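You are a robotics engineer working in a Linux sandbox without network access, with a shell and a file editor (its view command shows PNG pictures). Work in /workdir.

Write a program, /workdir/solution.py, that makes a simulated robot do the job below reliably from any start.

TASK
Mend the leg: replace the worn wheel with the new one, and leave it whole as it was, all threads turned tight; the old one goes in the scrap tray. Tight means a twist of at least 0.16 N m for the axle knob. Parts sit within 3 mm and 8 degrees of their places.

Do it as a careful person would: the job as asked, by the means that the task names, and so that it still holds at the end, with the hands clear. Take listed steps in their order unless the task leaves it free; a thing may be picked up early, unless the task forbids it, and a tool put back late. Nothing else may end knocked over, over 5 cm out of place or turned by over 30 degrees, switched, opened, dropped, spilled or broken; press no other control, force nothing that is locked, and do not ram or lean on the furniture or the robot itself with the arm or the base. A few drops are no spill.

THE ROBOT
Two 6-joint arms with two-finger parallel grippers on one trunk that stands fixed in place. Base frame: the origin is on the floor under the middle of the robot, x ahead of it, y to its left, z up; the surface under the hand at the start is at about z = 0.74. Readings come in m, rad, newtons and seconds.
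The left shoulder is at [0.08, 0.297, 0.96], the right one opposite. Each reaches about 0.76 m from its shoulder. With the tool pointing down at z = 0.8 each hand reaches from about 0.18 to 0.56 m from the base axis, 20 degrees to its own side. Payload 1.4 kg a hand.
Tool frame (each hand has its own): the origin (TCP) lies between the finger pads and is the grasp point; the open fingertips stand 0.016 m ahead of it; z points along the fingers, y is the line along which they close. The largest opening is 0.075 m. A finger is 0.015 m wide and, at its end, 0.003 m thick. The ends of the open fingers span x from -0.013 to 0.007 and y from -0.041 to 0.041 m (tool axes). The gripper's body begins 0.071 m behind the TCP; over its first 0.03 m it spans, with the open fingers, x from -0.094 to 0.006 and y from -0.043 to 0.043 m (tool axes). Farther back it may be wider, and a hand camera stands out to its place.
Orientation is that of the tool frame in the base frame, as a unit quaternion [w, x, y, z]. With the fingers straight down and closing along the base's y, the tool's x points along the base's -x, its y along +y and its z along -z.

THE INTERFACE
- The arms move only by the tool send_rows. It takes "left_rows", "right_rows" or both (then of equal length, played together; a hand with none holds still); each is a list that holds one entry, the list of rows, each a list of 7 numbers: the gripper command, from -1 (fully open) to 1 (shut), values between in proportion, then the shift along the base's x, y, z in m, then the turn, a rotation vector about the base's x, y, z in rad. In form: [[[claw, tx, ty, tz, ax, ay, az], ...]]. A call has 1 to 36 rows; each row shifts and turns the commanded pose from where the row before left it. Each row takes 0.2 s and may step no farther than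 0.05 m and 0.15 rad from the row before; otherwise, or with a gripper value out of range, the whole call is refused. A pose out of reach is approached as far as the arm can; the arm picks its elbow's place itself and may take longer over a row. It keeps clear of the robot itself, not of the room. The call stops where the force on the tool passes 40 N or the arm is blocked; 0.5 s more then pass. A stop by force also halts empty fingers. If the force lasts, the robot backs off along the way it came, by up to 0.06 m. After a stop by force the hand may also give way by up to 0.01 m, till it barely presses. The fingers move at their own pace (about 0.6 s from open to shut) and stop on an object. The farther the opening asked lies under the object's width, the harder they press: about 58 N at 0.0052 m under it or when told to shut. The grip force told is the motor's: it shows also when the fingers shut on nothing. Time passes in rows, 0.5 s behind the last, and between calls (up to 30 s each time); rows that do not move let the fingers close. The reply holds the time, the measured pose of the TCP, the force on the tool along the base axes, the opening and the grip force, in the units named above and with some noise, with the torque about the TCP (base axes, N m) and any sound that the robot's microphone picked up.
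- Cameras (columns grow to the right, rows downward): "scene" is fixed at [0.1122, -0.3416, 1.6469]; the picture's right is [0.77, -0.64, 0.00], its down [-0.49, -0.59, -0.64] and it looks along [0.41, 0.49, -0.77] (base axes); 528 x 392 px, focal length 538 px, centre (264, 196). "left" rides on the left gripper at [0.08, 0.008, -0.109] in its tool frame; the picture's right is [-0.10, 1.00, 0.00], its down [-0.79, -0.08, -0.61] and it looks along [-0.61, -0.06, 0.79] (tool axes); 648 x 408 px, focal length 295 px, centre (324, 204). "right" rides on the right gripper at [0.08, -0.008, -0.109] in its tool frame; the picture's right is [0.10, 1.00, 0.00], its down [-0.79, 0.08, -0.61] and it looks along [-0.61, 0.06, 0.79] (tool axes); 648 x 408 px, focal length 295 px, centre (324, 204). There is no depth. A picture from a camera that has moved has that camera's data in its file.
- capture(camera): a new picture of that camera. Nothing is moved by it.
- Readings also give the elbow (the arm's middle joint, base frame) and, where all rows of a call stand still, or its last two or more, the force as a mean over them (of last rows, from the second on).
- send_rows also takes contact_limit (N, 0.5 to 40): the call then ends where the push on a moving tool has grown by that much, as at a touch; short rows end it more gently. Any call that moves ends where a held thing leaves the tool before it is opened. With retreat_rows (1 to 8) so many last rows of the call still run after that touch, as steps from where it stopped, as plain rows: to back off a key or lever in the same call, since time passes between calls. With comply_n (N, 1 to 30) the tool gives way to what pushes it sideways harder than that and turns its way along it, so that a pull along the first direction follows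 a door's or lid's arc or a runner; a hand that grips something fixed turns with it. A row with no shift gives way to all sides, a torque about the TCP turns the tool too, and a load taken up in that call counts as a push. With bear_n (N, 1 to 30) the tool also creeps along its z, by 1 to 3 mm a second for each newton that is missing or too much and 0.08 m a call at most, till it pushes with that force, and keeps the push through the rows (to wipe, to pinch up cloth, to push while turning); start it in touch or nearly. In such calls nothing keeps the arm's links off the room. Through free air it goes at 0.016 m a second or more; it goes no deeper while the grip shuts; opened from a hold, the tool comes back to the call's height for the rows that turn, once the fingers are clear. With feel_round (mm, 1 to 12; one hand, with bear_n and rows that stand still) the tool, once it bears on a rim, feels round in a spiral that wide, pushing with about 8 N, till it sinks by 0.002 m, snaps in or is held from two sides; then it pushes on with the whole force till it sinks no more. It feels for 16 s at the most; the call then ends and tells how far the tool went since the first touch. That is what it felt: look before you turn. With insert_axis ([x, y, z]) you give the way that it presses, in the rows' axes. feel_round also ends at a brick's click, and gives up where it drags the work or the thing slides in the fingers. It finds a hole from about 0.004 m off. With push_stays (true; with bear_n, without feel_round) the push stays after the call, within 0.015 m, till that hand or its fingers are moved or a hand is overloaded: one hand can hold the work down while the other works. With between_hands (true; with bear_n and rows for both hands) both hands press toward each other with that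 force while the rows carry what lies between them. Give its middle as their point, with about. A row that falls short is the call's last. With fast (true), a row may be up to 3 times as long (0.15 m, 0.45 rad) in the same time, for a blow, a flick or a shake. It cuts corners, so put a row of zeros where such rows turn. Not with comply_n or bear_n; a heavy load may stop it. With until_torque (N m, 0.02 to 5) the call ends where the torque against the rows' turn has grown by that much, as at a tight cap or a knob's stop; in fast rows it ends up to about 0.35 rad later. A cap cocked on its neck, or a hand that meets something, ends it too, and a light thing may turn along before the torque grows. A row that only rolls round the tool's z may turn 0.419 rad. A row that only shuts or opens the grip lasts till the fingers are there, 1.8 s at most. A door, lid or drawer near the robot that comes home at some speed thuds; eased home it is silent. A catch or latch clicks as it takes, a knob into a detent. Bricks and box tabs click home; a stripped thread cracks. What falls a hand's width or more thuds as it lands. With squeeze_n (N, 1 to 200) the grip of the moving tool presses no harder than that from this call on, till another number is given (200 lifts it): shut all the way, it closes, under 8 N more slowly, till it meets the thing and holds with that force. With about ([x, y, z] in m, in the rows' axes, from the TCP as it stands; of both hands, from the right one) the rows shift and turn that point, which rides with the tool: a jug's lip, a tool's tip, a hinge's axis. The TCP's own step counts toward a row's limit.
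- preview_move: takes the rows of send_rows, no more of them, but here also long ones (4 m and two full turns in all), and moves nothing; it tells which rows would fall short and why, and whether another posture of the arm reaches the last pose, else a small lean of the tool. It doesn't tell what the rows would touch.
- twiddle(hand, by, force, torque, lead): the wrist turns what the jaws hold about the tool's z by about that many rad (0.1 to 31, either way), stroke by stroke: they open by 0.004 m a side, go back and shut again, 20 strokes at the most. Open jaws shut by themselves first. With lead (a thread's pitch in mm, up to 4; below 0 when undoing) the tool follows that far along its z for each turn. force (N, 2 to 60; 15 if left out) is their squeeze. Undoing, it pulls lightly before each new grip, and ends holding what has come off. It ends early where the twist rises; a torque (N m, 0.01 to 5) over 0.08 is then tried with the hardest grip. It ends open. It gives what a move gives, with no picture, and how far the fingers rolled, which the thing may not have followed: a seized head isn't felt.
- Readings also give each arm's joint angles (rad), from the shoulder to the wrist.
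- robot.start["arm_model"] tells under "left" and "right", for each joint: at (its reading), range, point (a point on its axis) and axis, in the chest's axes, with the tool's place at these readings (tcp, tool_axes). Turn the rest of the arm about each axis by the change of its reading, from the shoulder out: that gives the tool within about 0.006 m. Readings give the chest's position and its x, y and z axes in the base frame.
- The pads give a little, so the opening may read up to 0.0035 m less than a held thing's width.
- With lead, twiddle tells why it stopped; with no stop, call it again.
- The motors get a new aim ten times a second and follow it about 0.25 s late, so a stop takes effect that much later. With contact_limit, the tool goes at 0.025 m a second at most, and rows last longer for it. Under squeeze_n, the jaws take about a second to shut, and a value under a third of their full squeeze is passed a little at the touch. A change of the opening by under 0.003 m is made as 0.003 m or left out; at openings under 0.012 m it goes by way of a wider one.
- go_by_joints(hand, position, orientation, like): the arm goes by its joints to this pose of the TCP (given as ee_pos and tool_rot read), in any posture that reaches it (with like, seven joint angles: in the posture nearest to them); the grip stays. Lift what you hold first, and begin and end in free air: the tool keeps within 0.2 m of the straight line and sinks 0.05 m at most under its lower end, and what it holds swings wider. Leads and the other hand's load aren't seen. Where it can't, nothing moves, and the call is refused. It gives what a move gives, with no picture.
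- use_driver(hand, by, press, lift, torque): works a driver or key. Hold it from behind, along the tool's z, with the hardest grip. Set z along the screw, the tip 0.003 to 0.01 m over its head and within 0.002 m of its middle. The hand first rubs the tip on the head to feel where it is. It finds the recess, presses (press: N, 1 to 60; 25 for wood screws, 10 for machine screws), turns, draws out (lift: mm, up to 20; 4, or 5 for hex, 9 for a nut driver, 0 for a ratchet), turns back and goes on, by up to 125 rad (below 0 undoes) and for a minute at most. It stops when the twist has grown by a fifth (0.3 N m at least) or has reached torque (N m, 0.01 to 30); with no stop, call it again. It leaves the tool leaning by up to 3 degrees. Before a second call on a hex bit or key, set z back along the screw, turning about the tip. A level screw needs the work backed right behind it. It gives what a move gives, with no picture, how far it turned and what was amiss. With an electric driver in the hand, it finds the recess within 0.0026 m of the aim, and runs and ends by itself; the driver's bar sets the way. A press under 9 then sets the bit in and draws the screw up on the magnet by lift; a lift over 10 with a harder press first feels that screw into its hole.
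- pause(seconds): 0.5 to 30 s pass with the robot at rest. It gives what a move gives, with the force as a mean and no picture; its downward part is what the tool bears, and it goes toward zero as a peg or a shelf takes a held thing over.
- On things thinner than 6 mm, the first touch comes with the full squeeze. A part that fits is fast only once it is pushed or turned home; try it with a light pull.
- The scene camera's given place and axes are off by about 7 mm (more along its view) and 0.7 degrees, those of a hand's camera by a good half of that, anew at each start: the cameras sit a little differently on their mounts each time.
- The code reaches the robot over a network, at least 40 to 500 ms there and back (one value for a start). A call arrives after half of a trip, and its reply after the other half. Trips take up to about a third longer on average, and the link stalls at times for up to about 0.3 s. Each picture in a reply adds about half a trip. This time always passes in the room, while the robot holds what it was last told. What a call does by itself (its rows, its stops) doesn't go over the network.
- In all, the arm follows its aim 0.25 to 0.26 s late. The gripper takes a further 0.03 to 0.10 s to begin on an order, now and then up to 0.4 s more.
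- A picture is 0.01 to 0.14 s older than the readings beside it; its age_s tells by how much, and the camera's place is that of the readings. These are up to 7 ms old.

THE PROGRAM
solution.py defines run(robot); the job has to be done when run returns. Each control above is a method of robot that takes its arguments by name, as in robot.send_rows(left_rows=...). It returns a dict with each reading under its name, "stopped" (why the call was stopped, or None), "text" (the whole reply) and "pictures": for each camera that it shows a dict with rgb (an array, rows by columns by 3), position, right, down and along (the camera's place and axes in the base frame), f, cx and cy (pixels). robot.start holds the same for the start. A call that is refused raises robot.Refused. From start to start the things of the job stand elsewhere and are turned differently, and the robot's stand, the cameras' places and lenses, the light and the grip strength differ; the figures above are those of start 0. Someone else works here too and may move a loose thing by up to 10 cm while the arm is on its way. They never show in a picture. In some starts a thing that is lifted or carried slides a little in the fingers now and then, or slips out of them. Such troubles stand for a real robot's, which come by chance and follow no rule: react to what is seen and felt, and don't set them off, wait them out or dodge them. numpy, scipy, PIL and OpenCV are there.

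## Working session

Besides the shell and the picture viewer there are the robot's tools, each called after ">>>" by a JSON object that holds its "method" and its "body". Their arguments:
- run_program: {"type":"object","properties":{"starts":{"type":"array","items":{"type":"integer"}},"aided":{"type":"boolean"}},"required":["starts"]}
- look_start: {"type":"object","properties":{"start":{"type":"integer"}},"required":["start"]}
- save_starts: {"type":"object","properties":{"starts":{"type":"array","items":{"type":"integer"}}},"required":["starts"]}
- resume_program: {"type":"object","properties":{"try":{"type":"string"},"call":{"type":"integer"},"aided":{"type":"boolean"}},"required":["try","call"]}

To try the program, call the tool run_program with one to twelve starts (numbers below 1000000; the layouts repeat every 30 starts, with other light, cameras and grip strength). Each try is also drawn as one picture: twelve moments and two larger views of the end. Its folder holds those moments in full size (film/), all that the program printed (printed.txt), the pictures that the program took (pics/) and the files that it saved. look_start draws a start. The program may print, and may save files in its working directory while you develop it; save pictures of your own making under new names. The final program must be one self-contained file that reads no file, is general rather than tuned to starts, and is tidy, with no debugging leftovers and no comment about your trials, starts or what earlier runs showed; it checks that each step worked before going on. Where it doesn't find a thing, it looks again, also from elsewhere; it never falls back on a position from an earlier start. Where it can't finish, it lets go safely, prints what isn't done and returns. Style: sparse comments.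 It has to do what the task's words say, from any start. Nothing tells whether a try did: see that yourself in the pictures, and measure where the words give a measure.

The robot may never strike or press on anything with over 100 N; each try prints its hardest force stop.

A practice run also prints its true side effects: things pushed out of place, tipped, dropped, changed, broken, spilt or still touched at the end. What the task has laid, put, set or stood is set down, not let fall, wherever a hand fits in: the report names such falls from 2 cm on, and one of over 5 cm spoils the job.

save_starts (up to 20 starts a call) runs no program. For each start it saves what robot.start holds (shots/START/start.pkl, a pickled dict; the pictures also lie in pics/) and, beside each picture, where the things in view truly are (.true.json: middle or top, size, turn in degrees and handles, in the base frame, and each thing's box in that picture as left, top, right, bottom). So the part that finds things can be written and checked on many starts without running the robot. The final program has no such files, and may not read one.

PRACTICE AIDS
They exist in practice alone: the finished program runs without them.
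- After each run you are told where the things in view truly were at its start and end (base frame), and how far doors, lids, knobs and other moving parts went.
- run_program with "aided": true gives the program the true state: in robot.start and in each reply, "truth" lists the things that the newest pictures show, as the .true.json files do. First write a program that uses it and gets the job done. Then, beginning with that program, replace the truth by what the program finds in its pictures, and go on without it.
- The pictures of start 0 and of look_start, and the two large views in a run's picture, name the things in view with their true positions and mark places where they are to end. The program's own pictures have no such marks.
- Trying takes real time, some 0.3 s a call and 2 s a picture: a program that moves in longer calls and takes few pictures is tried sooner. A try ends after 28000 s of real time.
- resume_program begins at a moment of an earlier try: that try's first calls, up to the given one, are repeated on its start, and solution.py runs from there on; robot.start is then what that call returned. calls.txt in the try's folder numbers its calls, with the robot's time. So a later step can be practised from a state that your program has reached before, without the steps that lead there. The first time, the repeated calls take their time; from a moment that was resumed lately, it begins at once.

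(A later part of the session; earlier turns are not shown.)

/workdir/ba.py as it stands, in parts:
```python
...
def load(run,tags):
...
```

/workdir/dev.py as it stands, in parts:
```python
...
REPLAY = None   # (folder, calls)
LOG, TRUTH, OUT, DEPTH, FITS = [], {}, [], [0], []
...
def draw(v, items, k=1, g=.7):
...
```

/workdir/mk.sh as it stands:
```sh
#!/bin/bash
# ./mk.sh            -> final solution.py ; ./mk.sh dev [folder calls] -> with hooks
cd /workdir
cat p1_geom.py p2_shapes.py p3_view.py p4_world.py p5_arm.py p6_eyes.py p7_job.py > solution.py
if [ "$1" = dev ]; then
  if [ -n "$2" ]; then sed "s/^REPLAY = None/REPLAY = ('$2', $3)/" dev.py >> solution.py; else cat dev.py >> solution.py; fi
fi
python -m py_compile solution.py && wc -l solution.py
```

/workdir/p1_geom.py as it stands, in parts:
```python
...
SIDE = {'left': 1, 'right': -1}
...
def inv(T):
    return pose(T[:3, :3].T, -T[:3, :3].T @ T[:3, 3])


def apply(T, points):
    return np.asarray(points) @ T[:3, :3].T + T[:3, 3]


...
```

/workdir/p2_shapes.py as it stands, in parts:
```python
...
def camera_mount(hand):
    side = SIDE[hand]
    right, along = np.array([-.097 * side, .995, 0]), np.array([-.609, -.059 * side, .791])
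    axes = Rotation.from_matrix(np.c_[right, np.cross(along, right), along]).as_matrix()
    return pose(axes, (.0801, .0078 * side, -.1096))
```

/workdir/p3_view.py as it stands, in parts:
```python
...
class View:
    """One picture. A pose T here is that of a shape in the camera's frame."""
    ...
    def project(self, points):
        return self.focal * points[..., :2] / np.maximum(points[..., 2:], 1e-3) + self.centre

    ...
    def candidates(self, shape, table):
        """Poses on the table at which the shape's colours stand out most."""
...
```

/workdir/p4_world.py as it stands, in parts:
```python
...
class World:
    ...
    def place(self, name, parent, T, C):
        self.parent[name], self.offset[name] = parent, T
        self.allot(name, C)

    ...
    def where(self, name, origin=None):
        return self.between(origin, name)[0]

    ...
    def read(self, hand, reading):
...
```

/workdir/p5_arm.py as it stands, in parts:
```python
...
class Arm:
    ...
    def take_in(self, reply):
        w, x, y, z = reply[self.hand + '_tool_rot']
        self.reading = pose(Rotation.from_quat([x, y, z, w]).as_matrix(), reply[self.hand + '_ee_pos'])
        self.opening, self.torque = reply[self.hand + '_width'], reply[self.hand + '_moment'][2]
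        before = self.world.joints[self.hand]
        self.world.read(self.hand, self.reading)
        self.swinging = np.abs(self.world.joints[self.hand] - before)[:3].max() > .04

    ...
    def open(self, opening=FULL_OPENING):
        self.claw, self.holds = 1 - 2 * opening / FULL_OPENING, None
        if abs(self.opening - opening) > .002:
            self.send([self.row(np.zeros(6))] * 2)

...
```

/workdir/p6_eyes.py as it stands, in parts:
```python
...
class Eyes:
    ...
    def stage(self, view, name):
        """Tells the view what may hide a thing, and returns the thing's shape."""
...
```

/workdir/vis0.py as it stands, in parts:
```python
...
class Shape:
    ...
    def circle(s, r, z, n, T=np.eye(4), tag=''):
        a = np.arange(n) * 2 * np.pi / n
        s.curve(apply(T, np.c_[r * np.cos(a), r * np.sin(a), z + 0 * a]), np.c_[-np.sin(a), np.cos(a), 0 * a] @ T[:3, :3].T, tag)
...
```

```bash
cd /workdir && cat p4_world.py p5_arm.py p6_eyes.py
```

```text
# ---------------------------------------------------------------- estimation

class Chain:
    """The six joints of an arm, in the base frame."""
    JOINTS = [0, 1, 3, 4, 5, 6]

    def __init__(self, start, hand):
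        model, chest = start['arm_model'][hand], np.array(start['chest position'])
        self.home, self.limits, points, axes = (np.array(model[key])[self.JOINTS] for key in ('at', 'range', 'point', 'axis'))
        self.points, self.axes = points + chest, axes / np.linalg.norm(axes, axis=1)[:, None]
        self.tool = pose(Rotation.from_matrix(np.transpose(model['tool_axes'])).as_matrix(), model['tcp'] + chest)

    def forward(self, q):
        """The tool's pose, its Jacobian in base axes, and a point on each joint."""
        R, p, points, axes = np.eye(3), np.zeros(3), [], []
        for point, axis, angle in zip(self.points, self.axes, q - self.home):
            points.append(R @ point + p)
            axes.append(R @ axis)
            R = R @ rotation(axis * angle)
            p = points[-1] - R @ point
        T, points = pose(R, p) @ self.tool, np.array(points)
        return T, np.c_[axes, np.cross(axes, T[:3, 3] - points)].T, points

    def inverse(self, goal, q):
        """Joint angles near q, limits aside, and whether they reach the goal."""
        for _ in range(25):
            T, J, _ = self.forward(q)
            error = gap(goal, T)
            if np.abs(error).max() < 1e-5:
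                return q, True
            step = J.T @ np.linalg.solve(J @ J.T + 1e-5 * np.eye(6), error)
            q = q + step * min(1, .4 / np.abs(step).max())
        return q, False

    def weight_torques(self, q):
        T, J, points = self.forward(q)
        middles = ((points[1] + points[2]) / 2, (points[2] + points[3]) / 2, points[3], points[5] + .04 * T[:3, 2])
        torques = np.zeros(6)
        for mass, middle, n in zip((1, 1, .5, 1), middles, (2, 3, 4, 6)):
            torques[:n] += mass * (np.cross(middle - points[:n], (0, 0, -9.8)) * J[:3, :n].T).sum(1)
        return torques


class World:
    """A Kalman filter over a tree of frames and the flaws of both arms' joint readings.

    A frame's error is a twist about its origin in its parent's axes. An arm's flaws are six joint
    offsets, the sag of four joints under the arm's weight, and the play of the first joint.
    """
    UNEXPLAINED = spread(.2, .7)

    def __init__(self, start):
        self.P, self.slot, self.parent, self.offset = np.zeros((0, 0)), {}, {}, {}
        self.chain, self.joints, self.flaws, self.way = {}, {}, {}, {}
        self.place('table', None, shift(z=TABLE), spread((.05, .05, .001), (.01, .01, 2)))
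        for hand, side in SIDE.items():
            chain = self.chain[hand] = Chain(start, hand)
            self.joints[hand], self.way[hand] = chain.home, 0.
            self.flaws[hand] = np.radians([0, 0, 0, 0, 0, 0, .04, .08, .08, .1, -.1])
            self.allot(hand + ' arm', np.diag(np.radians([1, 3, 3, 3, 2, 3, .1, .15, .2, .2, .03]) ** 2))
            self.place(hand, hand + ' arm', np.eye(4), self.UNEXPLAINED)
            mount = camera_mount(hand)
            self.place(hand + ' camera', hand, mount, own_axes(mount).T @ spread(.25, (2.5, 2.5, 4.6)) @ own_axes(mount))
            self.joints[hand] = chain.inverse(tool_pose((.42, .2 * side, .85), 0, 0), chain.home)[0]
            # The flaws turn the tool much more than they shift it.
            self.observe(None, hand, chain.forward(self.joints[hand])[0], np.linalg.inv(spread(20, 4)))
            self.joints[hand] = chain.home

    def allot(self, name, C):
        if name not in self.slot:
            self.slot[name] = slice(len(self.P), len(self.P) + len(C))
            self.P = block_diag(self.P, C)
        slot = self.slot[name]
        self.P[slot], self.P[:, slot] = 0, 0
        self.P[slot, slot] = C

    def place(self, name, parent, T, C):
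        self.parent[name], self.offset[name] = parent, T
        self.allot(name, C)

    def loosen(self, name, C):
        self.P[self.slot[name], self.slot[name]] += C

    def move(self, name, T):
        self.offset[name] = T @ self.offset[name]

    def attach(self, name, parent):
        T, J = self.between(parent, name)
        F = np.eye(len(self.P))
        F[self.slot[name]] = own_axes(T).T @ J
        self.parent[name], self.offset[name], self.P = parent, T, F @ self.P @ F.T

    def flaw_effects(self, hand, q):
        sag = np.diag(self.chain[hand].weight_torques(q))[:, 1:5]
        return np.c_[np.eye(6), sag, np.eye(6)[0] * self.way[hand]]

    def linearised(self, name):
        """A frame's pose in the base frame, and its own-axes twist for each unit of the state."""
        J = np.zeros((6, len(self.P)))
        if name is None:
            return np.eye(4), J
        if name.endswith(' arm'):
            hand = name.split()[0]
            effects = self.flaw_effects(hand, self.joints[hand])
            T, joints, _ = self.chain[hand].forward(self.joints[hand] + effects @ self.flaws[hand])
            J[:, self.slot[name]] = own_axes(T) @ joints @ effects
            return T, J
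        T, J = self.linearised(self.parent[name])
        J = adjoint(inv(self.offset[name])) @ J
        J[:, self.slot[name]] += own_axes(self.offset[name])
        return T @ self.offset[name], J

    def between(self, origin, name):
        (A, Ja), (B, Jb) = self.linearised(origin), self.linearised(name)
        return inv(A) @ B, Jb - adjoint(inv(B) @ A) @ Ja

    def where(self, name, origin=None):
        return self.between(origin, name)[0]

    def expect(self, origin, name):
        T, J = self.between(origin, name)
        return T, J @ self.P @ J.T

    def observe(self, origin, name, T, info, pull=0.):
        """Takes in a measurement whose log-likelihood at T @ expo(x) is pull.x - x.info.x / 2."""
        moved = np.zeros(len(self.P))
        for _ in range(3):
            now, J = self.between(origin, name)
            gain = self.P @ J.T @ np.linalg.inv(np.eye(6) + info @ (J @ self.P @ J.T + spread(.04, .1)))
            step = gain @ (pull - info @ (loga(inv(T) @ now) - J @ moved)) - moved
            moved += step
            for frame in self.offset:
                self.offset[frame] = nudged(self.offset[frame], step[self.slot[frame]])
            for hand in self.flaws:
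                self.flaws[hand] = self.flaws[hand] + step[self.slot[hand + ' arm']]
        self.P -= gain @ info @ J @ self.P
        self.P = (self.P + self.P.T) / 2

    def read(self, hand, reading):
        q = self.chain[hand].inverse(reading, self.joints[hand])[0]
        change, self.joints[hand] = q - self.joints[hand], q
        self.way[hand] = np.clip(self.way[hand] + change[0] / .004, -1, 1)
        keep, slot = np.exp(-np.linalg.norm(change) / .8), self.slot[hand]
        self.offset[hand] = expo(keep * loga(self.offset[hand]))
        self.P[slot] *= keep
        self.P[:, slot] *= keep
        self.loosen(hand, (1 - keep ** 2) * self.UNEXPLAINED + spread(.03, .1))

    def joints_for(self, hand, goal):
        """The joint readings at which the tool truly is at goal, and whether it can be."""
        q, reached = self.chain[hand].inverse(goal @ inv(self.offset[hand]), self.joints[hand])
        return q - self.flaw_effects(hand, q) @ self.flaws[hand], reached

    def reading_for(self, hand, goal):
        return self.chain[hand].forward(self.joints_for(hand, goal)[0])[0]

    def leeway(self, hand, goal, elbow=10):
        """How far all joints stay within their safe ranges at goal, in rad."""
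        low, high = self.chain[hand].limits.T + np.radians([[5], [-5]])
        low[2] = np.radians(elbow)
        q, reached = self.joints_for(hand, goal)
        return min(*q - low, *high - q) if reached else -1

    def reaches(self, hand, goals, elbow=10):
        return all(self.leeway(hand, goal, elbow) > 0 for goal in goals)


# ---------------------------------------------------------------- motion

class Arm:
    """Moves one hand. Goals are true poses of the tool in the base frame.

    `aim` is the reading at which the present command should bring the arm to rest.
    """
    FRICTION = np.array([.03, .03, .03, .004, .004, .004])
    STEP = .004

    def __init__(self, robot, world, hand):
        self.robot, self.world, self.hand, self.side = robot, world, hand, SIDE[hand]
        self.take_in(robot.start)
        self.aim, self.claw, self.holds = self.reading, -1., None

    def take_in(self, reply):
        w, x, y, z = reply[self.hand + '_tool_rot']
        self.reading = pose(Rotation.from_quat([x, y, z, w]).as_matrix(), reply[self.hand + '_ee_pos'])
        self.opening, self.torque = reply[self.hand + '_width'], reply[self.hand + '_moment'][2]
        before = self.world.joints[self.hand]
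        self.world.read(self.hand, self.reading)
        self.swinging = np.abs(self.world.joints[self.hand] - before)[:3].max() > .04

    def rest(self):
        if self.swinging:
            self.take_in(self.robot.pause(seconds=1))

    @property
    def at(self):
        return self.world.where(self.hand)

    def off(self, goal):
        return np.linalg.norm(gap(goal, self.at)[3:])

    def outward(self, point):
        """The azimuth from the arm's first joint to a point."""
        x, y, _ = point - self.world.chain[self.hand].points[0]
        return np.degrees(np.arctan2(y, x))

    def row(self, twist):
        return [self.claw, *map(float, np.roll(twist, 3))]

    def send(self, rows, **options):
        """Plays the rows and tells whether they ran to their end."""
        for first in range(0, len(rows), 36):
            reply = self.robot.send_rows(**{self.hand + '_rows': [rows[first:first + 36]]}, **options)
            self.take_in(reply)
            if reply['stopped']:
                self.aim = self.reading
            if self.holds and self.opening < PARTS[self.holds].width - .006:
                self.holds = None
                raise Lost
            if reply['stopped']:
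                return False
        return True

    def go(self, *goals, pace=1., **options):
        """Long moves set off and arrive gently, since the soft joints swing."""
        rows, joints = [], self.world.joints[self.hand]
        for goal in goals:
            before, joints = joints, self.world.joints_for(self.hand, goal)[0]
            aim = self.world.chain[self.hand].forward(joints)[0]
            twist, self.aim = gap(aim, self.aim), aim
            size = max(np.linalg.norm(twist[:3]) / .09, np.linalg.norm(twist[3:]) / .022, *np.abs(joints - before)[:3] / .07) / pace
            n = 1 if size < 1.6 else int(size) + 1
            shares = np.sin(np.pi * (np.arange(n) + .5) / n)
            rows += [self.row(twist * share) for share in shares / shares.sum()]
        return self.send(rows, **options)

    def trim(self, gains, spare=0.):
        """Has the next move make up for a share of what the last one missed by."""
        miss = gap(self.reading, self.aim)
        self.aim = nudged(self.aim, gains * (miss - np.clip(miss, -spare, spare)))

    def fly(self, *goals, **options):
        """A move through free air."""
        done = self.go(*goals, **options)
        self.trim(1, self.FRICTION)
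        return done

    def settle(self, goal, within):
        """Edges the last millimetres to goal, and tells whether the tool is close to it."""
        for _ in range(3):
            if not within < self.off(goal) < .009:
                break
            self.trim(.7)
            self.go(goal)
        return self.off(goal) < .003

    def sink(self, goal, steer=False):
        """Lowers the tool toward goal in steps, and tells whether something bore it up on the way."""
        self.trim(np.eye(6)[5])
        heights = [self.at[2, 3] - goal[2, 3]]
        while heights[-1] > .001:
            level = heights[0] - len(heights) * self.STEP
            if not self.go(shift(z=level) @ goal):
                return True
            heights.append(self.at[2, 3] - goal[2, 3])
            stalled = sum(h < heights[-1] + .0017 for h in heights[:-1])
            if stalled > 1:
                self.go(shift(z=level + stalled * self.STEP - .001) @ goal)
                return True
            if steer:
                self.trim(np.array([.5, .5, .5, .6, .6, 0]))
        return False

    def wiggle(self, goal):
        """Twists the held part to and fro in ever wider circles, pressing lightly, and tells whether it sank."""
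        part, level = self.world.offset[self.holds], self.at[2, 3]
        self.trim(np.eye(6)[5])
        for radius in (.001, .002, .003, .004):
            points = [*ring(radius, -.007, 10), (0, 0, -.007)]
            self.go(*(shift(*point) @ goal @ part @ turn(7 * np.sin(k * np.pi / 2.5)) @ inv(part)
                      for k, point in enumerate(points)))
            sunk = level - self.at[2, 3]
            if sunk > .003:
                break
        self.go(shift(z=-sunk) @ goal)
        return sunk > .003

    def aloft(self, T):
        """T raised till the hand and its load clear the axle."""
        load = apply(T @ self.world.offset[self.holds], ring(PARTS[self.holds].radius, 0, 12))[:, 2] if self.holds else []
        return shift(z=max(TABLE + AXLE_TIP + .028 - min([T[2, 3] - .024, *load]), 0)) @ T

    def travel(self, goal):
        """Goes over the top of everything unless the goal is close by."""
        far = np.linalg.norm(gap(goal, self.at)[3:5]) > .025
        if far and self.aloft(self.at)[2, 3] > self.at[2, 3] + .005:
            self.fly(self.aloft(self.at))
        if far and self.aloft(goal)[2, 3] > goal[2, 3] + .005:
            self.fly(self.aloft(goal))
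        if self.off(goal) > .004 or np.linalg.norm(gap(goal, self.at)[:3]) > .03:
            self.fly(goal)

    def can_reach(self, *goals):
        """Whether the tool can pass through these poses, and ends well clear of the trunk."""
        if not self.world.reaches(self.hand, goals):
            return False
        goals += (shift(x=-.02) @ goals[-1],)
        poses = [self.aim] + [self.world.reading_for(self.hand, goal) for goal in goals]
        rows = [self.row(gap(b, a)) for a, b in zip(poses, poses[1:])]
        return 'every row is in reach' in self.robot.preview_move(**{self.hand + '_rows': [rows]})['text']

    def open(self, opening=FULL_OPENING):
        self.claw, self.holds = 1 - 2 * opening / FULL_OPENING, None
        if abs(self.opening - opening) > .002:
            self.send([self.row(np.zeros(6))] * 2)

    def shut(self, squeeze):
        self.claw = 1.
        self.send([self.row(np.zeros(6))] * 3, squeeze_n=squeeze)


# ---------------------------------------------------------------- seeing

class Eyes:
    """Finds the things in the hand cameras' pictures and keeps the world up to date."""

    def __init__(self, robot, world, arms):
        self.robot, self.world, self.arms = robot, world, arms
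        self.shapes = {'leg': leg_shape(), 'tray': tray_shape(), 'knob': knob_shape(), 'cover': cover_shape(),
                       'worn wheel': wheel_shape(True), 'new wheel': wheel_shape(False)}
        self.known = set()
        world.place('leg', 'table', np.eye(4), np.eye(6))
        for name in ('worn wheel', 'cover', 'knob'):
            self.thread(name, PARTS[name].seat, 0, 18)

    def thread(self, name, height, yaw=0., yaw_doubt=.01, height_doubt=.4):
        """Notes that a part is on the axle."""
        self.world.place(name, 'leg', shift(z=height) @ turn(yaw), spread((.2, .2, yaw_doubt), (.15, .15, height_doubt)))
        self.known.add(name)

    def lay(self, name, support, floor):
        """Notes that a part stands on a level surface."""
        self.world.attach(name, support)
        self.world.loosen(name, spread((5, 5, 5 if self.shapes[name].period else .01), (2, 2, 1.5)))
        T = upright(self.world.offset[name])
        self.world.observe(support, name, shift(z=floor - T[2, 3]) @ T, np.linalg.inv(spread((.1, .1, 1e3), (1e3, 1e3, .2))))

    def hand_over(self, name, hand):
        self.world.attach(name, hand)
        self.world.loosen(name, spread(1.5, (1, 1.5, 1)))

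    def screw(self, angle):
        """Notes that the knob was turned on its thread."""
        self.world.move('knob', shift(z=PITCH * angle / 360) @ turn(angle))
        self.world.loosen('knob', spread((.01, .01, 5), (.01, .01, .1)))

    def look(self, arm):
        arm.rest()
        view = View(self.robot.capture(camera=arm.hand)['pictures'][arm.hand])
        view.hand, view.camera = arm.hand, arm.hand + ' camera'
        self.world.read(arm.hand, view.place @ inv(camera_mount(arm.hand)))
        return view

    def calibrate(self, view):
        """Finds how the camera sits on the hand from the open fingers in its picture."""
        view.near = view.far = []
        fit = view.find(finger_outline(self.arms[view.hand].opening), *self.world.expect(view.camera, view.hand))
        if fit.score > .6:
            self.world.observe(view.camera, view.hand, *fit[:3])
        return fit.score > .6

    def stage(self, view, name):
        """Tells the view what may hide a thing, and returns the thing's shape."""
        shape, whole = self.shapes[name], [name]
        if name == 'leg':
            whole += [part for part in sorted(self.known - {'knob'}) if self.world.parent[part] == 'leg']
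            shape = Shape(shape.period, shape.patch).add(shape, np.eye(4))
            for part in whole[1:]:
                shape.add(self.shapes[part], self.world.offset[part])
        others = {other: self.shapes[other] for other in sorted(self.known) if other not in whole
                  and (self.world.parent[other] != 'leg' or 'leg' in self.known or name == 'leg')}
        others.update({hand: gripper_shape(arm.opening) for hand, arm in self.arms.items()})
        view.near, view.far = [], []
        for other, solid in others.items():
            if view.hand in (other, self.world.parent[other]):
                view.near.append((solid, self.world.where(other, view.camera)))
            else:
                view.far.append((solid, self.world.where(other, name)))
        return shape

    def slack(self, name):
        """How far a thing may have moved unnoticed."""
        parent, yaw = self.world.parent[name], 5 if self.shapes[name].period else .01
        if parent in ('table', 'tray'):
            return spread((.01, .01, yaw), (7, 7, .01))
        if parent == 'leg':
            return spread((.5, .5, 2 * yaw), (.2, .2, 2))
        return spread((2, 5, 2), (2.5, .7, 2.5))

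    def see(self, view, name, doubt=1):
        """Fits a thing near where it is expected."""
        if not {name, self.world.parent.get(name)} <= self.known | {'table', *SIDE}:
            return False
        shape, slack = self.stage(view, name), doubt ** 2 * self.slack(name)
        T0, C0 = self.world.expect(view.camera, name)
        axes = own_axes(self.world.offset[name])
        loose = axes @ slack @ axes.T
        fit = view.find(shape, T0, 2 * C0 + loose + spread(.1, .2))
        if fit.score < .37:
            return False
        pull = fit.pull - fit.info @ loga(inv(fit.T) @ T0)

        def evidence(C):
            M = np.eye(6) + fit.info @ (C + spread(.04, .1))
            return (pull @ (C + spread(.04, .1)) @ np.linalg.solve(M, pull) - np.linalg.slogdet(M)[1]) / 2
        if evidence(C0 + loose) > evidence(C0) + 2:
            self.world.loosen(name, slack)
        self.world.observe(view.camera, name, *fit[:3])
        return True

    def guesses(self, view, name):
        """Poses and their covariances: flat on the table, or for a part also free to lie any way at any height."""
        period = self.shapes[name].period
        yaw = 18 if period == 60 else 6 if period else .01
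        spots = view.candidates(self.stage(view, name), self.world.where('table', view.camera))
        if name == 'leg':
            spots += [T @ shift(-.12) @ turn(180) for T in spots[:3]]
        # Only its height tells an upright knob from an overturned one.
        for T in spots if name != 'knob' else ():
            yield False, T, spread((.1, .1, yaw), (25, 25, .2))
        if name not in PARTS:
            return
        eye, middle = self.world.where(view.camera, 'table')[:3, 3], PARTS[name].middle
        leans = ((0, 1), (23, 6), (46, 8)) if 'wheel' in name else ((0, 1), (180, 1), (45, 6), (90, 8), (135, 6))
        for (i, T), level in product(enumerate(spots), (.025, .095)):
            start = T[:3, 3] + (0, 0, middle)
            ray = (eye - start) / (eye - start)[2]
            point = start + (level - middle) * ray
            if level > .05 and np.hypot(*(point - self.world.offset['leg'][:3, 3])[:2]) > .08:
                continue
            for pitch, count in leans[:None if i < 3 else 2]:
                for azimuth in np.arange(count) * 360 / count:
                    guess = shift(*point) @ turn(azimuth, pitch) @ shift(z=-middle)
                    doubt = own_axes(guess).T @ spread((13, 13, yaw), 9) @ own_axes(guess)
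                    yield True, guess, doubt + block_diag(np.zeros((3, 3)), np.outer(ray, ray) * .013 ** 2)

    def odds(self, name, T, free):
        """A weight for a pose in the table's frame: none inside the table or another part, and less in the air."""
        for other in self.known & set(PARTS) if name in PARTS else ():
            if np.linalg.norm(gap(T, self.world.where(other, 'table'))[3:]) < .8 * min(PARTS[name].radius, PARTS[other].radius):
                return 0
        lowest = apply(T, self.shapes[name].points)[:, 2].min()
        return 1.25 if not free else 0 if lowest < -.004 else 1 if lowest < .004 else .8

    def spot(self, view, name, least=12):
        """Looks for a thing all over the table, and takes the best fit if its merit is high enough."""
        self.known.discard(name)
        self.world.place(name, 'table', np.eye(4), np.eye(6))
        camera, best, fit, free = self.world.where(view.camera, 'table'), least, NO_FIT, False
        for loose, T, C in self.guesses(view, name):
            if loose and best > 100 and fit.score > .58:
                break
            self.world.place(name, 'table', T, C)
            found = view.find(self.stage(view, name), *self.world.expect(view.camera, name))
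            if found.score > .45 and (worth := merit(found) * self.odds(name, camera @ found.T, loose)) > best:
                best, fit, free = worth, found, loose
        if fit is NO_FIT:
            return False
        T, yaw = camera @ fit.T, 90 if self.shapes[name].period else .01
        if free:
            self.world.place(name, 'table', T, own_axes(T).T @ spread((30, 30, yaw), 300) @ own_axes(T))
        else:
            self.world.place(name, 'table', shift(z=-T[2, 3]) @ upright(T), spread((.1, .1, yaw), (300, 300, .2)))
        self.world.observe(view.camera, name, *fit[:3])
        self.known.add(name)
        return True
```

```bash
cd /workdir && cat dev.py extra.py off.py sn.py tr.py ed.py; ls runs
```

```text
# ================================================================ DEV HOOKS
import pickle, sys, time, traceback, functools, os
np.set_printoptions(suppress=True, linewidth=220, precision=1, sign=' ')
REPLAY = None   # (folder, calls)
LOG, TRUTH, OUT, DEPTH, FITS = [], {}, [], [0], []
NAMES = {'leg': 'clamped rollator leg', 'knob': 'axle knob', 'cover': 'hub cover', 'tray': 'scrap tray'}
HALF = {'knob': .0095, 'cover': .0075, 'worn wheel': .02, 'new wheel': .02}
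def say(*a): OUT.append(f'{len(LOG):3d} ' + ' ' * DEPTH[0] + ' '.join(map(str, a)))
class Done(BaseException): pass
class Logged:
    def __init__(s, robot):
        s.robot, s.Refused, s.old = robot, robot.Refused, []
        s.start = robot.start
        if REPLAY:
            d = pickle.load(open(f'/workdir/runs/{REPLAY[0]}/log.pkl', 'rb')); s.start, s.old = d['start'], d['log'][:REPLAY[1]]
        s.note(s.start)
    def note(s, r):
        for t in r.get('truth', []): TRUTH[t['name']] = dict(t, call=len(LOG))
    def __getattr__(s, name):
        def call(**k):
            if len(LOG) < len(s.old):
                x = s.old[len(LOG)]
                assert x[0] == name and set(x[1]) == set(k), ('replay differs', len(LOG), x[0], name, list(x[1]), list(k))
                r = x[2]
            else:
                r = getattr(s.robot, name)(**k)
            LOG.append((name, k, r)); s.note(r)
            if name == 'preview_move' and 'every row' not in r['text']: say('  >>', r['text'][:300])
            if name == 'send_rows':
                extra = [l for l in r['text'].split('\n') if l[:4] not in ('left', 'righ', 'time', 'ches')]
                if extra: say('  >>', extra)
            return r
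        return call
def traced(cls, name, after=None):
    f = getattr(cls, name)
    @functools.wraps(f)
    def g(self, *a, **k):
        if after is None:
            say(name, *[x.hand if isinstance(x, Arm) else np.round(x if np.ndim(x) < 2 else x[:3, 3], 3).tolist() if isinstance(x, (np.ndarray, float)) else x for x in a], k or ''); DEPTH[0] += 1
        try: r = f(self, *a, **k)
        finally: DEPTH[0] -= after is None
        if after: after(self, r, *a, **k)
        return r
    setattr(cls, name, g)
def after_send(arm, r, rows, **k):
    m = gap(arm.reading, arm.aim); h = arm.hand; R = LOG[-1][2]
    say(f"  {h[0]} t{R['time_s']:.0f} n{len(rows)} at", np.round(1e3 * arm.at[:3, 3], 1), f'az{heading(arm.at):.1f} lag', 1e3 * m[3:], np.degrees(m[:3]), 'f', R[h + '_force'], R[h + '_moment'], f'w{1e3 * arm.opening:.1f}', '' if r else 'STOP', k or '')
_find = View.find
def find(s, sh, T0, C0):
    f = _find(s, sh, T0, C0); FITS.append((f, sh, list(s.near), list(s.far), T0)); return f
View.find = find
def after_see(eyes, r, view, name, doubt=1):
    W = eyes.world; b = max([x for x in FITS if not r or len(FITS) < 2 or x[0].T is not None and np.linalg.norm(gap(x[0].T, W.where(name, view.camera))) < .03] or FITS, key=lambda x: merit(x[0]), default=None); t = TRUTH.get(NAMES.get(name, name)); s = ''
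    if b:
        s = f'{b[0].score:.2f}/{b[0].support:.0f}'
        if b[0].T is not None and len(FITS) == 1: d = loga(inv(b[4]) @ b[0].T); s += f' innov {1e3 * d[3:]} {np.degrees(d[:3])}'
        view.items = getattr(view, 'items', []) + [(b[0] if r else Fit(b[4], 0, 0, 0, 0), *b[1:4])]
        if view not in VIEWS: VIEWS.append(view); view.call = len(LOG)
    if name in W.offset and r:
        T = W.where(name)
        if name in HALF and 'leg' in eyes.known:
            L = W.where(name, 'leg'); s += f' | in leg {1e3 * L[:3, 3]} lean {lean(L):.1f} yaw {heading(L):.1f}'
            if W.parent[name] in SIDE: s += f' inhand {1e3 * W.offset[name][:3, 3]}'
        if t: s += f" | true {np.round(1e3 * np.subtract(t['centre'], (0, 0, HALF.get(name, 0))))} tilt {t['tilt']} yaw {t['yaw']} est {1e3 * T[:3, 3]} {heading(T):.1f}"
    say('  see' if r else '  MISS', view.hand[0], name, s); FITS.clear()
VIEWS = []
def after_cal(eyes, r, view): say('  cal', view.hand, r, f'{FITS[-1][0].score:.2f}'); FITS.clear()
def draw(v, items, k=1, g=.7):
    im = cv2.resize(((np.clip(v.rgb[:, :, ::-1], 0, 255) / 255.) ** g * 255).astype(np.uint8), None, fx=k, fy=k, interpolation=cv2.INTER_CUBIC)
    for f, sh, near, far in items:
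        v.near, v.far = near, far; P, D = v.visible(sh, f.T)
        if not len(P): continue
        uv, n = v.trace(f.T, P, D); off, w = v.search(uv, n, 1.5)
        for p, o, ww in zip(uv, off, w):
            cv2.circle(im, tuple(np.round(((p + .5) * k - .5) * 16).astype(int)), 8 + 4 * k, (0, 255, 0) if ww > .3 and abs(o) < .7 else (255, 0, 255), -1, cv2.LINE_AA, 4)
    return im
def flush_views():
    for v in VIEWS: cv2.imwrite(f'o{v.call:03d}.jpg', draw(v, v.items, 2), [cv2.IMWRITE_JPEG_QUALITY, 85])
    VIEWS.clear()
_look = Eyes.look
def look(s, arm): flush_views(); return _look(s, arm)
Eyes.look = look
traced(Arm, 'send', after_send); traced(Eyes, 'see', after_see); traced(Eyes, 'spot', after_see); traced(Eyes, 'calibrate', after_cal)
for n, f in list(vars(Job).items()):
    if callable(f) and n not in 'in_tray crowd clearance off_axle free_grips meetings grip_tilt askew grip_toward on_axle other carry_pose check arc __init__ threaded height room_to_turn'.split(): traced(Job, n)
traced(Arm, 'sink'); traced(Arm, 'wiggle')
_plan = Job.plan
def plan(s, *a):
    r = _plan(s, *a); say('  ->', r and r.hand, s.tilt, s.swing); return r
Job.plan = plan
if os.path.exists('/workdir/extra.py'): exec(open('/workdir/extra.py').read())
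_run = run
def run(robot):
    r = Logged(robot)
    try: _run(r)
    except Done: say('DONE (dev stop)')
    except Exception: say(traceback.format_exc()); print(traceback.format_exc()[-600:])
    flush_views()
    pickle.dump(dict(start=r.start, log=LOG), open('log.pkl', 'wb')); open('trace.txt', 'w').write('\n'.join(OUT) + '\n')
    print('calls', len(LOG), 'pics', sum(x[0] == 'capture' for x in LOG), 'misses', sum('MISS' in l for l in OUT))
RNG = np.random.default_rng(); DROP = {'at': None, 'n': {}}
FROM, PDROP, NMAX, WHAT = 0, .6, 2, ('knob', 'cover', 'worn wheel', 'new wheel')
_send, _refind = Arm.send, Job.refind
_hand_over = Eyes.hand_over
def hand_over(self, name, hand):
    _hand_over(self, name, hand)
    ok = len(LOG) > FROM and name in WHAT and DROP['n'].get(name, 0) < NMAX and RNG.random() < PDROP
    DROP['at'] = RNG.integers(2, 30) if ok else None
Eyes.hand_over = hand_over
def send(self, rows, **k):
    if self.holds and DROP['at'] is not None:
        if DROP['at'] < len(rows):
            n = DROP['at']; DROP['at'] = None; name = self.holds; DROP['n'][name] = DROP['n'].get(name, 0) + 1
            if n: _send(self, rows[:n])
            self.aim = self.reading; T = self.at; spun = False
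            if 'wheel' not in name and T[2, 3] > .9 and RNG.random() < .75:
                G = shift(*T[:3, 3]) @ shift(z=.02) @ turn(heading(T), 180 - RNG.uniform(50, 65))
                if self.world.reaches(self.hand, [G]): self.fly(G); spun = True
            self.holds = None; _send(self, [[-.3] + [0.] * 6] * 2 + [[1.] + [0.] * 6] * 4)
            DROP['where'] = np.round(1e3 * self.at[:3, 3]), spun
            if spun: self.fly(T)
            raise Lost
        DROP['at'] -= len(rows)
    return _send(self, rows, **k)
Arm.send = send
def refind(self, arm, name):
    c = len(LOG)
    try: _refind(self, arm, name)
    finally:
        t = TRUTH[NAMES.get(name, name)]; T = self.world.where(name)
        say('FOUND', c, name, 'from', DROP.pop('where', None), 'true', t['centre'], t['tilt'], 'stale' if t['call'] < c else '', 'est', np.round(1e3 * T[:3, 3]), round(lean(T)), self.world.parent[name], name in self.eyes.known)
Job.refind = refind
def screw_down(self, arm): raise Done
Job.screw_down = screw_down
# offline replay: python off.py RUN NCALLS [snippet.py] ; uses current solution.py (dev build); J = the Job
import sys,os,pickle
os.makedirs('/tmp/off',exist_ok=True);src=open('/workdir/solution.py').read();args=sys.argv[1:];os.chdir('/tmp/off')
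exec(compile(src,'solution.py','exec'));REPLAY=(args[0],int(args[1]))
class Stub:
    start={};Refused=KeyError
    def __getattr__(s,n):raise Done
_i=Job.__init__
def init(s,r):
    global J;J=s;_i(s,r)
Job.__init__=init
_fl=flush_views
if not os.environ.get('OV'):flush_views=VIEWS.clear
run(Stub())
if len(args)>2:exec(open('/workdir/'+args[2]).read())
import time,copy
d=pickle.load(open(f'/workdir/runs/{REPLAY[0]}/log.pkl','rb'))['log']
A,B,name=int(args[5]) if len(args)>5 else REPLAY[1],int(args[3]),args[4]
J.eyes.known.discard(name);print('replayed',len(LOG))
for i in range(len(LOG),B):
    n,k,r=d[i]
    if n=='send_rows':
        for h in SIDE:
            if h+'_rows' in k: J.arms[h].take_in(r)
    if n=='capture' and i>=A:
        h=k['camera'];v=View(r['pictures'][h]);v.hand,v.camera=h,h+' camera';J.world.read(h,v.place@inv(camera_mount(h)))
        t0=time.time()
        E=copy.copy(J.eyes);E.world=copy.deepcopy(J.world);E.known=set(J.eyes.known)
        FITS.clear();ok=Eyes.spot.__wrapped__(E,v,name);T=E.world.where(name);E.known.discard(name);C=E.world.where(v.camera,'table')
        F=sorted([(merit(f[0])*E.odds(name,C@f[0].T,True),f[0].score,f[0].support,C@f[0].T) for f in FITS if f[0].T is not None],key=lambda x:-x[0]);U=[]
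        for f in F:
            if all(np.linalg.norm(f[3][:3,3]-u[3][:3,3])>.025 or abs(lean(f[3])-lean(u[3]))>30 for u in U): U.append(f)
        print(i+1,h[0],(np.round(1e3*T[:3,3]),round(lean(T))) if ok else 'no',' | '.join(f'{m:.0f} {s:.2f}/{p:.0f} {np.round(1e3*X[:3,3])} l{lean(X):.0f}' for m,s,p,X in U[:3]),'%.0fs'%(time.time()-t0))
import sys,re
# tr.py run from to [width]
f=[l.rstrip() for l in open(f'runs/{sys.argv[1]}/trace.txt')];a,b=int(sys.argv[2]),int(sys.argv[3]);w=int(sys.argv[4]) if len(sys.argv)>4 else 200
for l in f:
    m=re.match(r'\s*(\d+) ',l)
    if not m or a<=int(m[1])<=b:
        l=re.sub(r'(?<=\S) +',' ',l).replace('[ ','[').replace(' ]',']').replace(', ',' ');print(l[:w])
def sub(f,a,b):
    f='/workdir/'+f;s=open(f).read(); assert s.count(a)==1,(f,a,s.count(a)); open(f,'w').write(s.replace(a,b))
def between(f,a,b,new):
    f='/workdir/'+f;s=open(f).read(); assert s.count(a)==1,(f,a,s.count(a)); i=s.index(a); j=s.index(b,i+1) if b else len(s); open(f,'w').write(s[:i]+new+s[j:])
003_start4
004_start4
005_start4
006_start4
007_start4
008_start4
009_start0
009_start1
009_start12
009_start3
009_start6
009_start9
010_start4
011_start4
012_start4
013_start4
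014_start0
014_start1
014_start12
014_start2
014_start3
014_start9
015_start12
016_start1
017_start12
017_start24
017_start5
017_start9
018_start10
018_start11
018_start12
018_start13
018_start14
018_start15
018_start16
018_start17
018_start6
018_start7
018_start8
018_start9
019_start48
019_start49
020_start13
021_start13
022_start13
022_start17
022_start20
022_start21
022_start22
022_start23
022_start25
022_start26
022_start27
022_start28
022_start29
022_start8
023_start21
024_start20
025_start20
026_start32
026_start33
026_start35
026_start40
026_start50
026_start51
027_start51
028_start30
028_start31
028_start34
028_start36
028_start37
028_start38
029_start30
029_start36
029_start39
029_start41
029_start42
029_start43
029_start44
029_start45
```

```bash
cd /workdir && grep -n "FOUND\|->\|carry \|set_down\|free_spot\|take " runs/029_start45/trace.txt | tail -22 | cut -c1-220; cat runs/029_start45/printed.txt; echo; grep -n "FOUND\|->\|carry \|set_down\|free_spot\|take " runs/029_start43/trace.txt | tail -14 | cut -c1-220; cat runs/029_start43/printed.txt; for s in 36 42; do grep -n "FOUND" runs/029_start$s/trace.txt | cut -c1-220; done
```

```text
419:287  set_down right tray 
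433:298  FOUND 293 worn wheel from (array([ 415., -235.,  904.]), False) true [0.414, -0.232, 0.764] 0  est [ 415. -234.  745.] 1 table True
435:298    -> right 8 66
437:298  take right worn wheel 
454:315  set_down right tray 
466:325  FOUND 319 worn wheel from (array([ 415., -233.,  939.]), False) true [0.414, -0.231, 0.764] 0  est [ 415. -232.  745.] 1 table True
468:325    -> right 8 66
470:325  take right worn wheel 
485:340  set_down right tray 
504:359 carry new wheel leg 
506:359    -> left 24 36
510:361  take left new wheel 
547:393  FOUND 379 new wheel from (array([ 437.,  253.,  912.]), False) true [0.32, 0.255, 0.76] 180  est [ 322.  253.  741.] 0 table True
549:393    -> left 24 36
551:393  take left new wheel 
579:419  FOUND 413 new wheel from (array([ 436.,   25.,  940.]), False) true [0.438, 0.044, 0.781] 148  est [ 451.   41.  767.] 32 table True
581:419    -> right 22 36
584:420  take right new wheel 
601:435   set_down right 
602:435    free_spot right [] 
615:445  set_down right 
616:445   free_spot right [] 
Stopped: there is no room for the new wheel. Not done: put the new wheel on, put the cover back, screw the knob on tight, make sure that the worn wheel is still in the tray.
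calls 468 pics 82 misses 5

239:137  set_down right 
240:137   free_spot right [] 
259:156 carry cover table 
261:156    -> right 12 66
263:156  take right cover 
286:174  set_down right 
287:174   free_spot right [] 
301:185  FOUND 180 cover from (array([304., -22., 938.]), True) true [0.412, 0.076, 0.759] 90  est [ 419.   83.  759.] 90 table True
303:185    -> left 8 66
306:186  take left cover 
321:201  set_down left 
322:201   free_spot left [] 
324:201  set_down left 
325:201   free_spot left [] 
Stopped: there is no room for the cover. Not done: take the cover off, put the worn wheel in the scrap tray, put the new wheel on, put the cover back, screw the knob on tight, make sure that the worn wheel is still in the tray.
calls 218 pics 39 misses 3
308:187  FOUND 144 knob from (array([ 340., -140.,  938.]), True) true [0.41, -0.142, 0.753] 41  est [ 409.  200.  778.] 180 table False
484:290  FOUND 251 knob from (array([ 415.,   77.,  936.]), True) true [0.446, 0.069, 0.749] 0  est [719. -55. 777.] 180 table False
```

```bash
cd /workdir && python tr.py 029_start45 419 446 200 | tail -34; python tr.py 029_start43 185 202 200 | tail -24
```

```text
420 take right new wheel
420 grasp right new wheel
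421 approach right new wheel [0.001 0.002 0.046]
422 r t647 n16 at [426.1 38.9 921.8] az6.0 lag [0.6 -0.4 3.8] [-0.1 0.4 0.] f [-1.2 -2.1 -0.9] [0.01 -0.04 0.01] w53.8
423 r t648 n2 at [426.2 40.7 880.7] az5.9 lag [0.7 1.4 5.2] [-0.2 0.4 -0.1] f [0.6 0.8 1.2] [0.01 0.06 0.03] w53.8
425 see r new wheel 0.65/129 innov [4.3 -1.2 -0.4] [-0.6 -0.7 -0.] | in leg [-75.5 -32.7 25.9] lean 32.1 yaw -130.4 | true [438. 44. 761.] tilt 148 yaw -87.0 est [450.1 43.3 766.5] 130.5
426 r t650 n2 at [424.3 42.4 838.2] az6.3 lag [-0.3 1.1 3.6] [-0. 0.3 0.1] f [-0.1 -2.7 1.3] [-0.05 0.0 0.02] w53.8
428 see r new wheel 0.69/181 innov [0.4 0.1 -0.4] [-0. -0.1 -0.] | in leg [-75.6 -32.7 25.7] lean 32.1 yaw -130.4 | true [438. 44. 761.] tilt 148 yaw -87.0 est [450. 43.4 766.2] 130.5
429 r t654 n1 at [424.1 42. 807.4] az6.4 lag [-0.3 0.6 3.2] [0. 0.1 0.] f [0.0 -0.5 1.0] [-0.03 0.0 0.0] w53.8 {'contact_limit': 9}
431 see r new wheel 0.59/178 innov [-0.3 0.2 -0.4] [0. -0. 0.] | in leg [-75.5 -32.6 25.6] lean 32.1 yaw -130.4 | true [438. 44. 761.] tilt 148 yaw -87.0 est [450.1 43.3 766.1] 130.5
432 r t657 n1 at [424.6 41.8 805.6] az6.3 lag [0.3 0.3 1.4] [0.1 0.1 -0.] f [0.1 0.2 -0.6] [-0.03 -0.01 -0.02] w53.8
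432 clasp right new wheel
433 r t658 n3 at [424. 41.6 804.5] az6.4 lag [-0.5 0.3 0.3] [-0.1 0.1 0.] f [-1.5 -1.9 2.8] [-0.02 0.18 0.04] w33.0 {'squeeze_n': 55}
434 r t659 n2 at [418.5 35.2 826.2] az6.4 lag [-5.3 -6.7 -13.4] [-1.8 1.6 -0.] f [1.0 2.6 -3.0] [-0.01 0.03 -0.02] w33.0
434 mount right
434 withdraw left
435 l t660 n1 at [300.4 247.3 1019.1] az-9.9 lag [3.6 -3.2 3.3] [-0. -1.8 0.1] f [1.0 0.0 2.0] [0.05 0.08 0.0] w74.9
435 set_down right
435 free_spot right []
436 >> right hand would fall short: row 1 2 3 (row 1: the arm would meet the other arm; short by 0.039 m and 0.244 rad; another posture of the arm reaches the last pose)
437 >> right hand would fall short: row 1 2 3 (row 1: the arm would meet the other arm; short by 0.042 m and 0.384 rad; another posture of the arm reaches the last pose)
438 >> right hand would fall short: row 1 2 3 (row 1: the arm would meet the other arm; short by 0.042 m and 0.175 rad; another posture of the arm reaches the last pose)
439 >> right hand would fall short: row 1 2 3 (row 1: the arm would meet the other arm; short by 0.057 m and 0.349 rad; another posture of the arm reaches the last pose)
440 >> right hand would fall short: row 1 2 3 (row 1: the arm would meet the other arm; short by 0.058 m and 0.332 rad; another posture of the arm reaches the last pose)
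441 >> right hand would fall short: row 1 2 3 (row 1: the arm would meet the other arm; short by 0.054 m and 0.471 rad; another posture of the arm reaches the last pose)
442 >> right hand would fall short: row 1 2 (row 1: the arm would meet the other arm; short by 0.067 m and 0.262 rad; another posture of the arm reaches the last pose)
443 >> right hand would fall short: row 1 2 (row 1: the arm would meet the other arm; short by 0.066 m and 0.244 rad; another posture of the arm reaches the last pose)
444 >> right hand would fall short: row 1 2 3 (row 1: the arm would meet the other arm; short by 0.052 m and 0.419 rad; another posture of the arm reaches the last pose)
444 finish
444 withdraw left
445 l t661 n1 at [300.2 247.5 1018.7] az-9.9 lag [3.3 -3.1 2.9] [0.1 -1.7 0.1] f [0.9 -0.8 0.1] [-0.01 0.0 0.01] w74.9
445 set_down right
445 free_spot right []
446 >> right hand would fall short: row 1 2 3 (row 1: the arm would meet the other arm; short by 0.039 m and 0.244 rad; another posture of the arm reaches the last pose)
185 withdraw right
186 r t328 n11 at [296.8 -248.7 1015.8] az9.9 lag [0.2 1.1 0.] [-0.1 -0.5 -0.3] f [-0.6 -0.1 -0.8] [0.03 -0.02 -0.03] w75.0
186 take left cover
186 grasp left cover
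187 approach left cover [-0.011 0.0 0.014]
188 l t330 n2 at [296.9 250.7 1015.4] az-11.2 lag [-0.2 1.1 0.2] [0.3 0.2 -0.1] f [0.3 0.1 0.2] [0.02 0.0 0.04] w60.1
189 l t333 n11 at [407. 81.2 918.8] az14.6 lag [0.5 0.3 0.8] [0. 0.3 0.] f [-0.6 0.9 -0.4] [-0.02 0.01 -0.02] w60.1
190 l t334 n4 at [408.2 77.2 839.2] az14.6 lag [2.5 -2.4 -0.3] [-0.4 -0.2 0.2] f [-1.9 2.1 0.4] [0.0 0.02 -0.05] w60.1
192 see l cover 0.74/91 innov [-0.9 7.7 4.3] [-0.3 0.4 0.1] | in leg [-162.8 -57.2 20.5] lean 90.9 yaw -76.9 | true [412. 76. 752.] tilt 90 yaw 104.0 est [416.3 79.3 760.2] -165.5
193 l t337 n2 at [402. 74.3 801.7] az14.4 lag [-1. -1.5 0.8] [-0.1 -0. -0.1] f [-0.8 0.5 1.4] [-0.03 0.03 0.02] w60.1
195 see l cover 0.72/89 innov [-0.3 0.3 0.5] [0.3 -0.4 0.1] | in leg [-162.6 -57.4 20.6] lean 90.7 yaw -77.0 | true [412. 76. 752.] tilt 90 yaw 104.0 est [416. 79.1 760.3] -165.6
196 l t341 n1 at [401.4 74.5 774.5] az14.4 lag [-1.1 -0.8 3.4] [-0.3 -0.2 0.1] f [0.8 -1.5 0.6] [0.03 0.01 -0.02] w60.1 {'contact_limit': 9}
198 see l cover 0.66/77 innov [-0.3 -0.6 -0.3] [0.2 -0.2 0.1] | in leg [-162.7 -57. 20.2] lean 90.6 yaw -77.1 | true [412. 76. 752.] tilt 90 yaw 104.0 est [416.5 79.2 760.] -165.7
199 l t343 n1 at [402. 75.2 771.1] az14.2 lag [-0.6 0.4 0.2] [0.1 0.2 0.] f [0.5 1.0 0.6] [0.04 0.03 0.03] w60.1
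199 clasp left cover
200 l t346 n3 at [402.9 74. 771.2] az14.1 lag [0.3 -0.9 0.3] [-0.2 -0.1 -0.1] f [-0.2 0.1 0.9] [-0.01 0.0 0.01] w38.9 {'squeeze_n': 30}
201 l t346 n2 at [402.4 75.9 802.1] az14.1 lag [-0.5 2.1 -4.1] [0.4 0.4 0.1] f [0.8 -0.5 -1.6] [-0.03 0.0 -0.03] w38.9
201 set_down left
201 free_spot left []
201 finish
201 set_down left
201 free_spot left []
201 sink [0.402 0.076 0.74]
202 l t352 n1 at [403.2 76.1 801.6] az14.1 lag [0.8 0.2 3.6] [0. -0.1 -0.] f [0.0 0.4 0.4] [0.02 -0.03 0.0] w38.9
```

```bash
cd /workdir && cmp extra.py extra_drop.py && rm extra.py; ./mk.sh dev; python tr.py 029_start36 130 187 170 | grep -v " t[0-9]* n" | tail -48
```

```text
1586 solution.py
137 >> right hand would fall short: row 3 (row 3: the arm would meet the robot's body; short by 0.021 m and 0.0 rad; no clear posture reaches the last pose from here; it 
138 >> right hand would fall short: row 2 3 (row 2: the arm would meet the robot's body; short by 0.008 m and 0.0 rad; no clear posture reaches the last pose from here; i
143 >> ['heard: thud']
144 refind right knob
146 withdraw left
147 inspect right knob [0.339 -0.142 0.896]
151 MISS r knob 0.57/27
151 locate knob right left {'closely': True}
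151 withdraw right 0
154 MISS r knob
154 MISS r knob 0.50/27
154 withdraw right
154 withdraw left 0
155 MISS l knob
155 MISS l knob 0.49/26
155 withdraw left
155 withdraw right 1
158 MISS r knob
158 see r knob 0.53/35 | in leg [73.3 -42.1 3.4] lean 42.3 yaw -12.6 | true [410. -142. 744.] tilt 41 yaw 132.0 est [407.1 -136.4 743.6] -60.7
158 inspect right knob [0.407 -0.136 0.744]
162 MISS r knob 0.46/38
162 withdraw right
163 withdraw left 1
166 MISS l knob
166 MISS l knob 0.43/30
166 withdraw left
167 withdraw right 2
170 MISS r knob
170 MISS r knob 0.51/16
170 withdraw right
171 withdraw left 2
174 MISS l knob
174 MISS l knob 0.55/15
174 withdraw left
175 withdraw right 3
178 MISS r knob
178 see r knob 0.61/44 | in leg [73.9 -42.5 1.6] lean 39.1 yaw -12.1 | true [410. -142. 744.] tilt 41 yaw 132.0 est [407.2 -137.1 741.8] -60.2
178 inspect right knob [0.407 -0.137 0.742]
182 MISS r knob 0.38/33
182 withdraw right
183 withdraw left 3
186 MISS l knob
186 MISS l knob 0.42/22
186 withdraw left
187 FOUND 144 knob from (array([340. -140. 938.]) True) true [0.41 -0.142 0.753] 41 est [409. 200. 778.] 180 table False
187 finish
187 withdraw left
187 withdraw right
```

```bash
cd /workdir && python tr.py 029_start42 245 290 170 | grep -v " t[0-9]* n" | tail -44; grep -c FOUND runs/029_start42/trace.txt runs/029_start36/trace.txt
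```

```text
245 free_spot left []
250 >> ['heard: thud']
251 refind left knob
253 withdraw right
254 inspect left knob [0.422 0.072 0.9]
258 MISS l knob 0.40/31
258 locate knob left right {'closely': True}
258 withdraw left 0
261 MISS l knob
261 MISS l knob 0.55/15
261 withdraw left
261 withdraw right 0
262 MISS r knob
262 MISS r knob 0.52/22
262 withdraw right
262 withdraw left 1
265 MISS l knob
265 MISS l knob 0.47/24
265 withdraw left
266 withdraw right 1
269 MISS r knob
269 see r knob 0.79/55 | in leg [-58.6 -71.5 -0.8] lean 1.3 yaw 69.7 | true [446. 69. 740.] tilt 0 yaw 99.0 est [459.4 66.5 738.6] -20.5
269 inspect right knob [0.459 0.066 0.739]
273 MISS r knob 0.45/31
273 withdraw right
274 withdraw left 2
277 MISS l knob
277 MISS l knob 0.58/24
277 withdraw left
278 withdraw right 2
281 MISS r knob
281 MISS r knob 0.35/17
281 withdraw right
282 withdraw left 3
285 MISS l knob
285 MISS l knob 0.55/21
285 withdraw left
286 withdraw right 3
289 MISS r knob
289 MISS r knob 0.45/29
289 withdraw right
290 FOUND 251 knob from (array([415. 77. 936.]) True) true [0.446 0.069 0.749] 0 est [719. -55. 777.] 180 table False
290 finish
290 withdraw left
runs/029_start42/trace.txt:1
runs/029_start36/trace.txt:1
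```

```bash
cd /workdir && cat > sc.py <<'EOF'
import copy
d=pickle.load(open(f'/workdir/runs/{REPLAY[0]}/log.pkl','rb'))['log']
name=args[3];W=[int(x) for x in args[4].split(',')];ims=[]
J.eyes.known.discard(name)
for i in range(len(LOG),max(W)):
    n,k,r=d[i]
    if n=='send_rows':
        for h in SIDE:
            if h+'_rows' in k: J.arms[h].take_in(r)
    if n=='capture' and i+1 in W:
        h=k['camera'];v=View(r['pictures'][h]);v.hand,v.camera=h,h+' camera';J.world.read(h,v.place@inv(camera_mount(h)))
        E=copy.copy(J.eyes);E.world=copy.deepcopy(J.world);E.known=set(J.eyes.known);E.world.place(name,'table',np.eye(4),np.eye(6))
        tb=E.world.where('table',v.camera);sp=v.candidates(E.stage(v,name),tb)
        im=draw(v,[],1)
        for j,T in enumerate(sp):
            p=v.project(apply(tb@T,[(0,0,.013)]))[0].astype(int);cv2.circle(im,tuple(map(int,p)),3,(0,255,255),-1);cv2.putText(im,str(j),(int(p[0])+4,int(p[1])),0,.5,(0,255,0),1)
        ims.append(im)
cv2.imwrite('/workdir/v/'+args[5],np.hstack(ims))
EOF
python off.py 029_start36 130 sc.py knob 151,162,182 c36.png & python off.py 029_start42 240 sc.py knob 258,269,273 c42.png; wait; python -c "
import cv2,numpy as np
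cv2.imwrite('v/c.jpg',np.vstack([cv2.imread('v/c36.png'),cv2.imread('v/c42.png')]))"
```

```text
calls 130 pics 27 misses 3
calls 240 pics 45 misses 3
```

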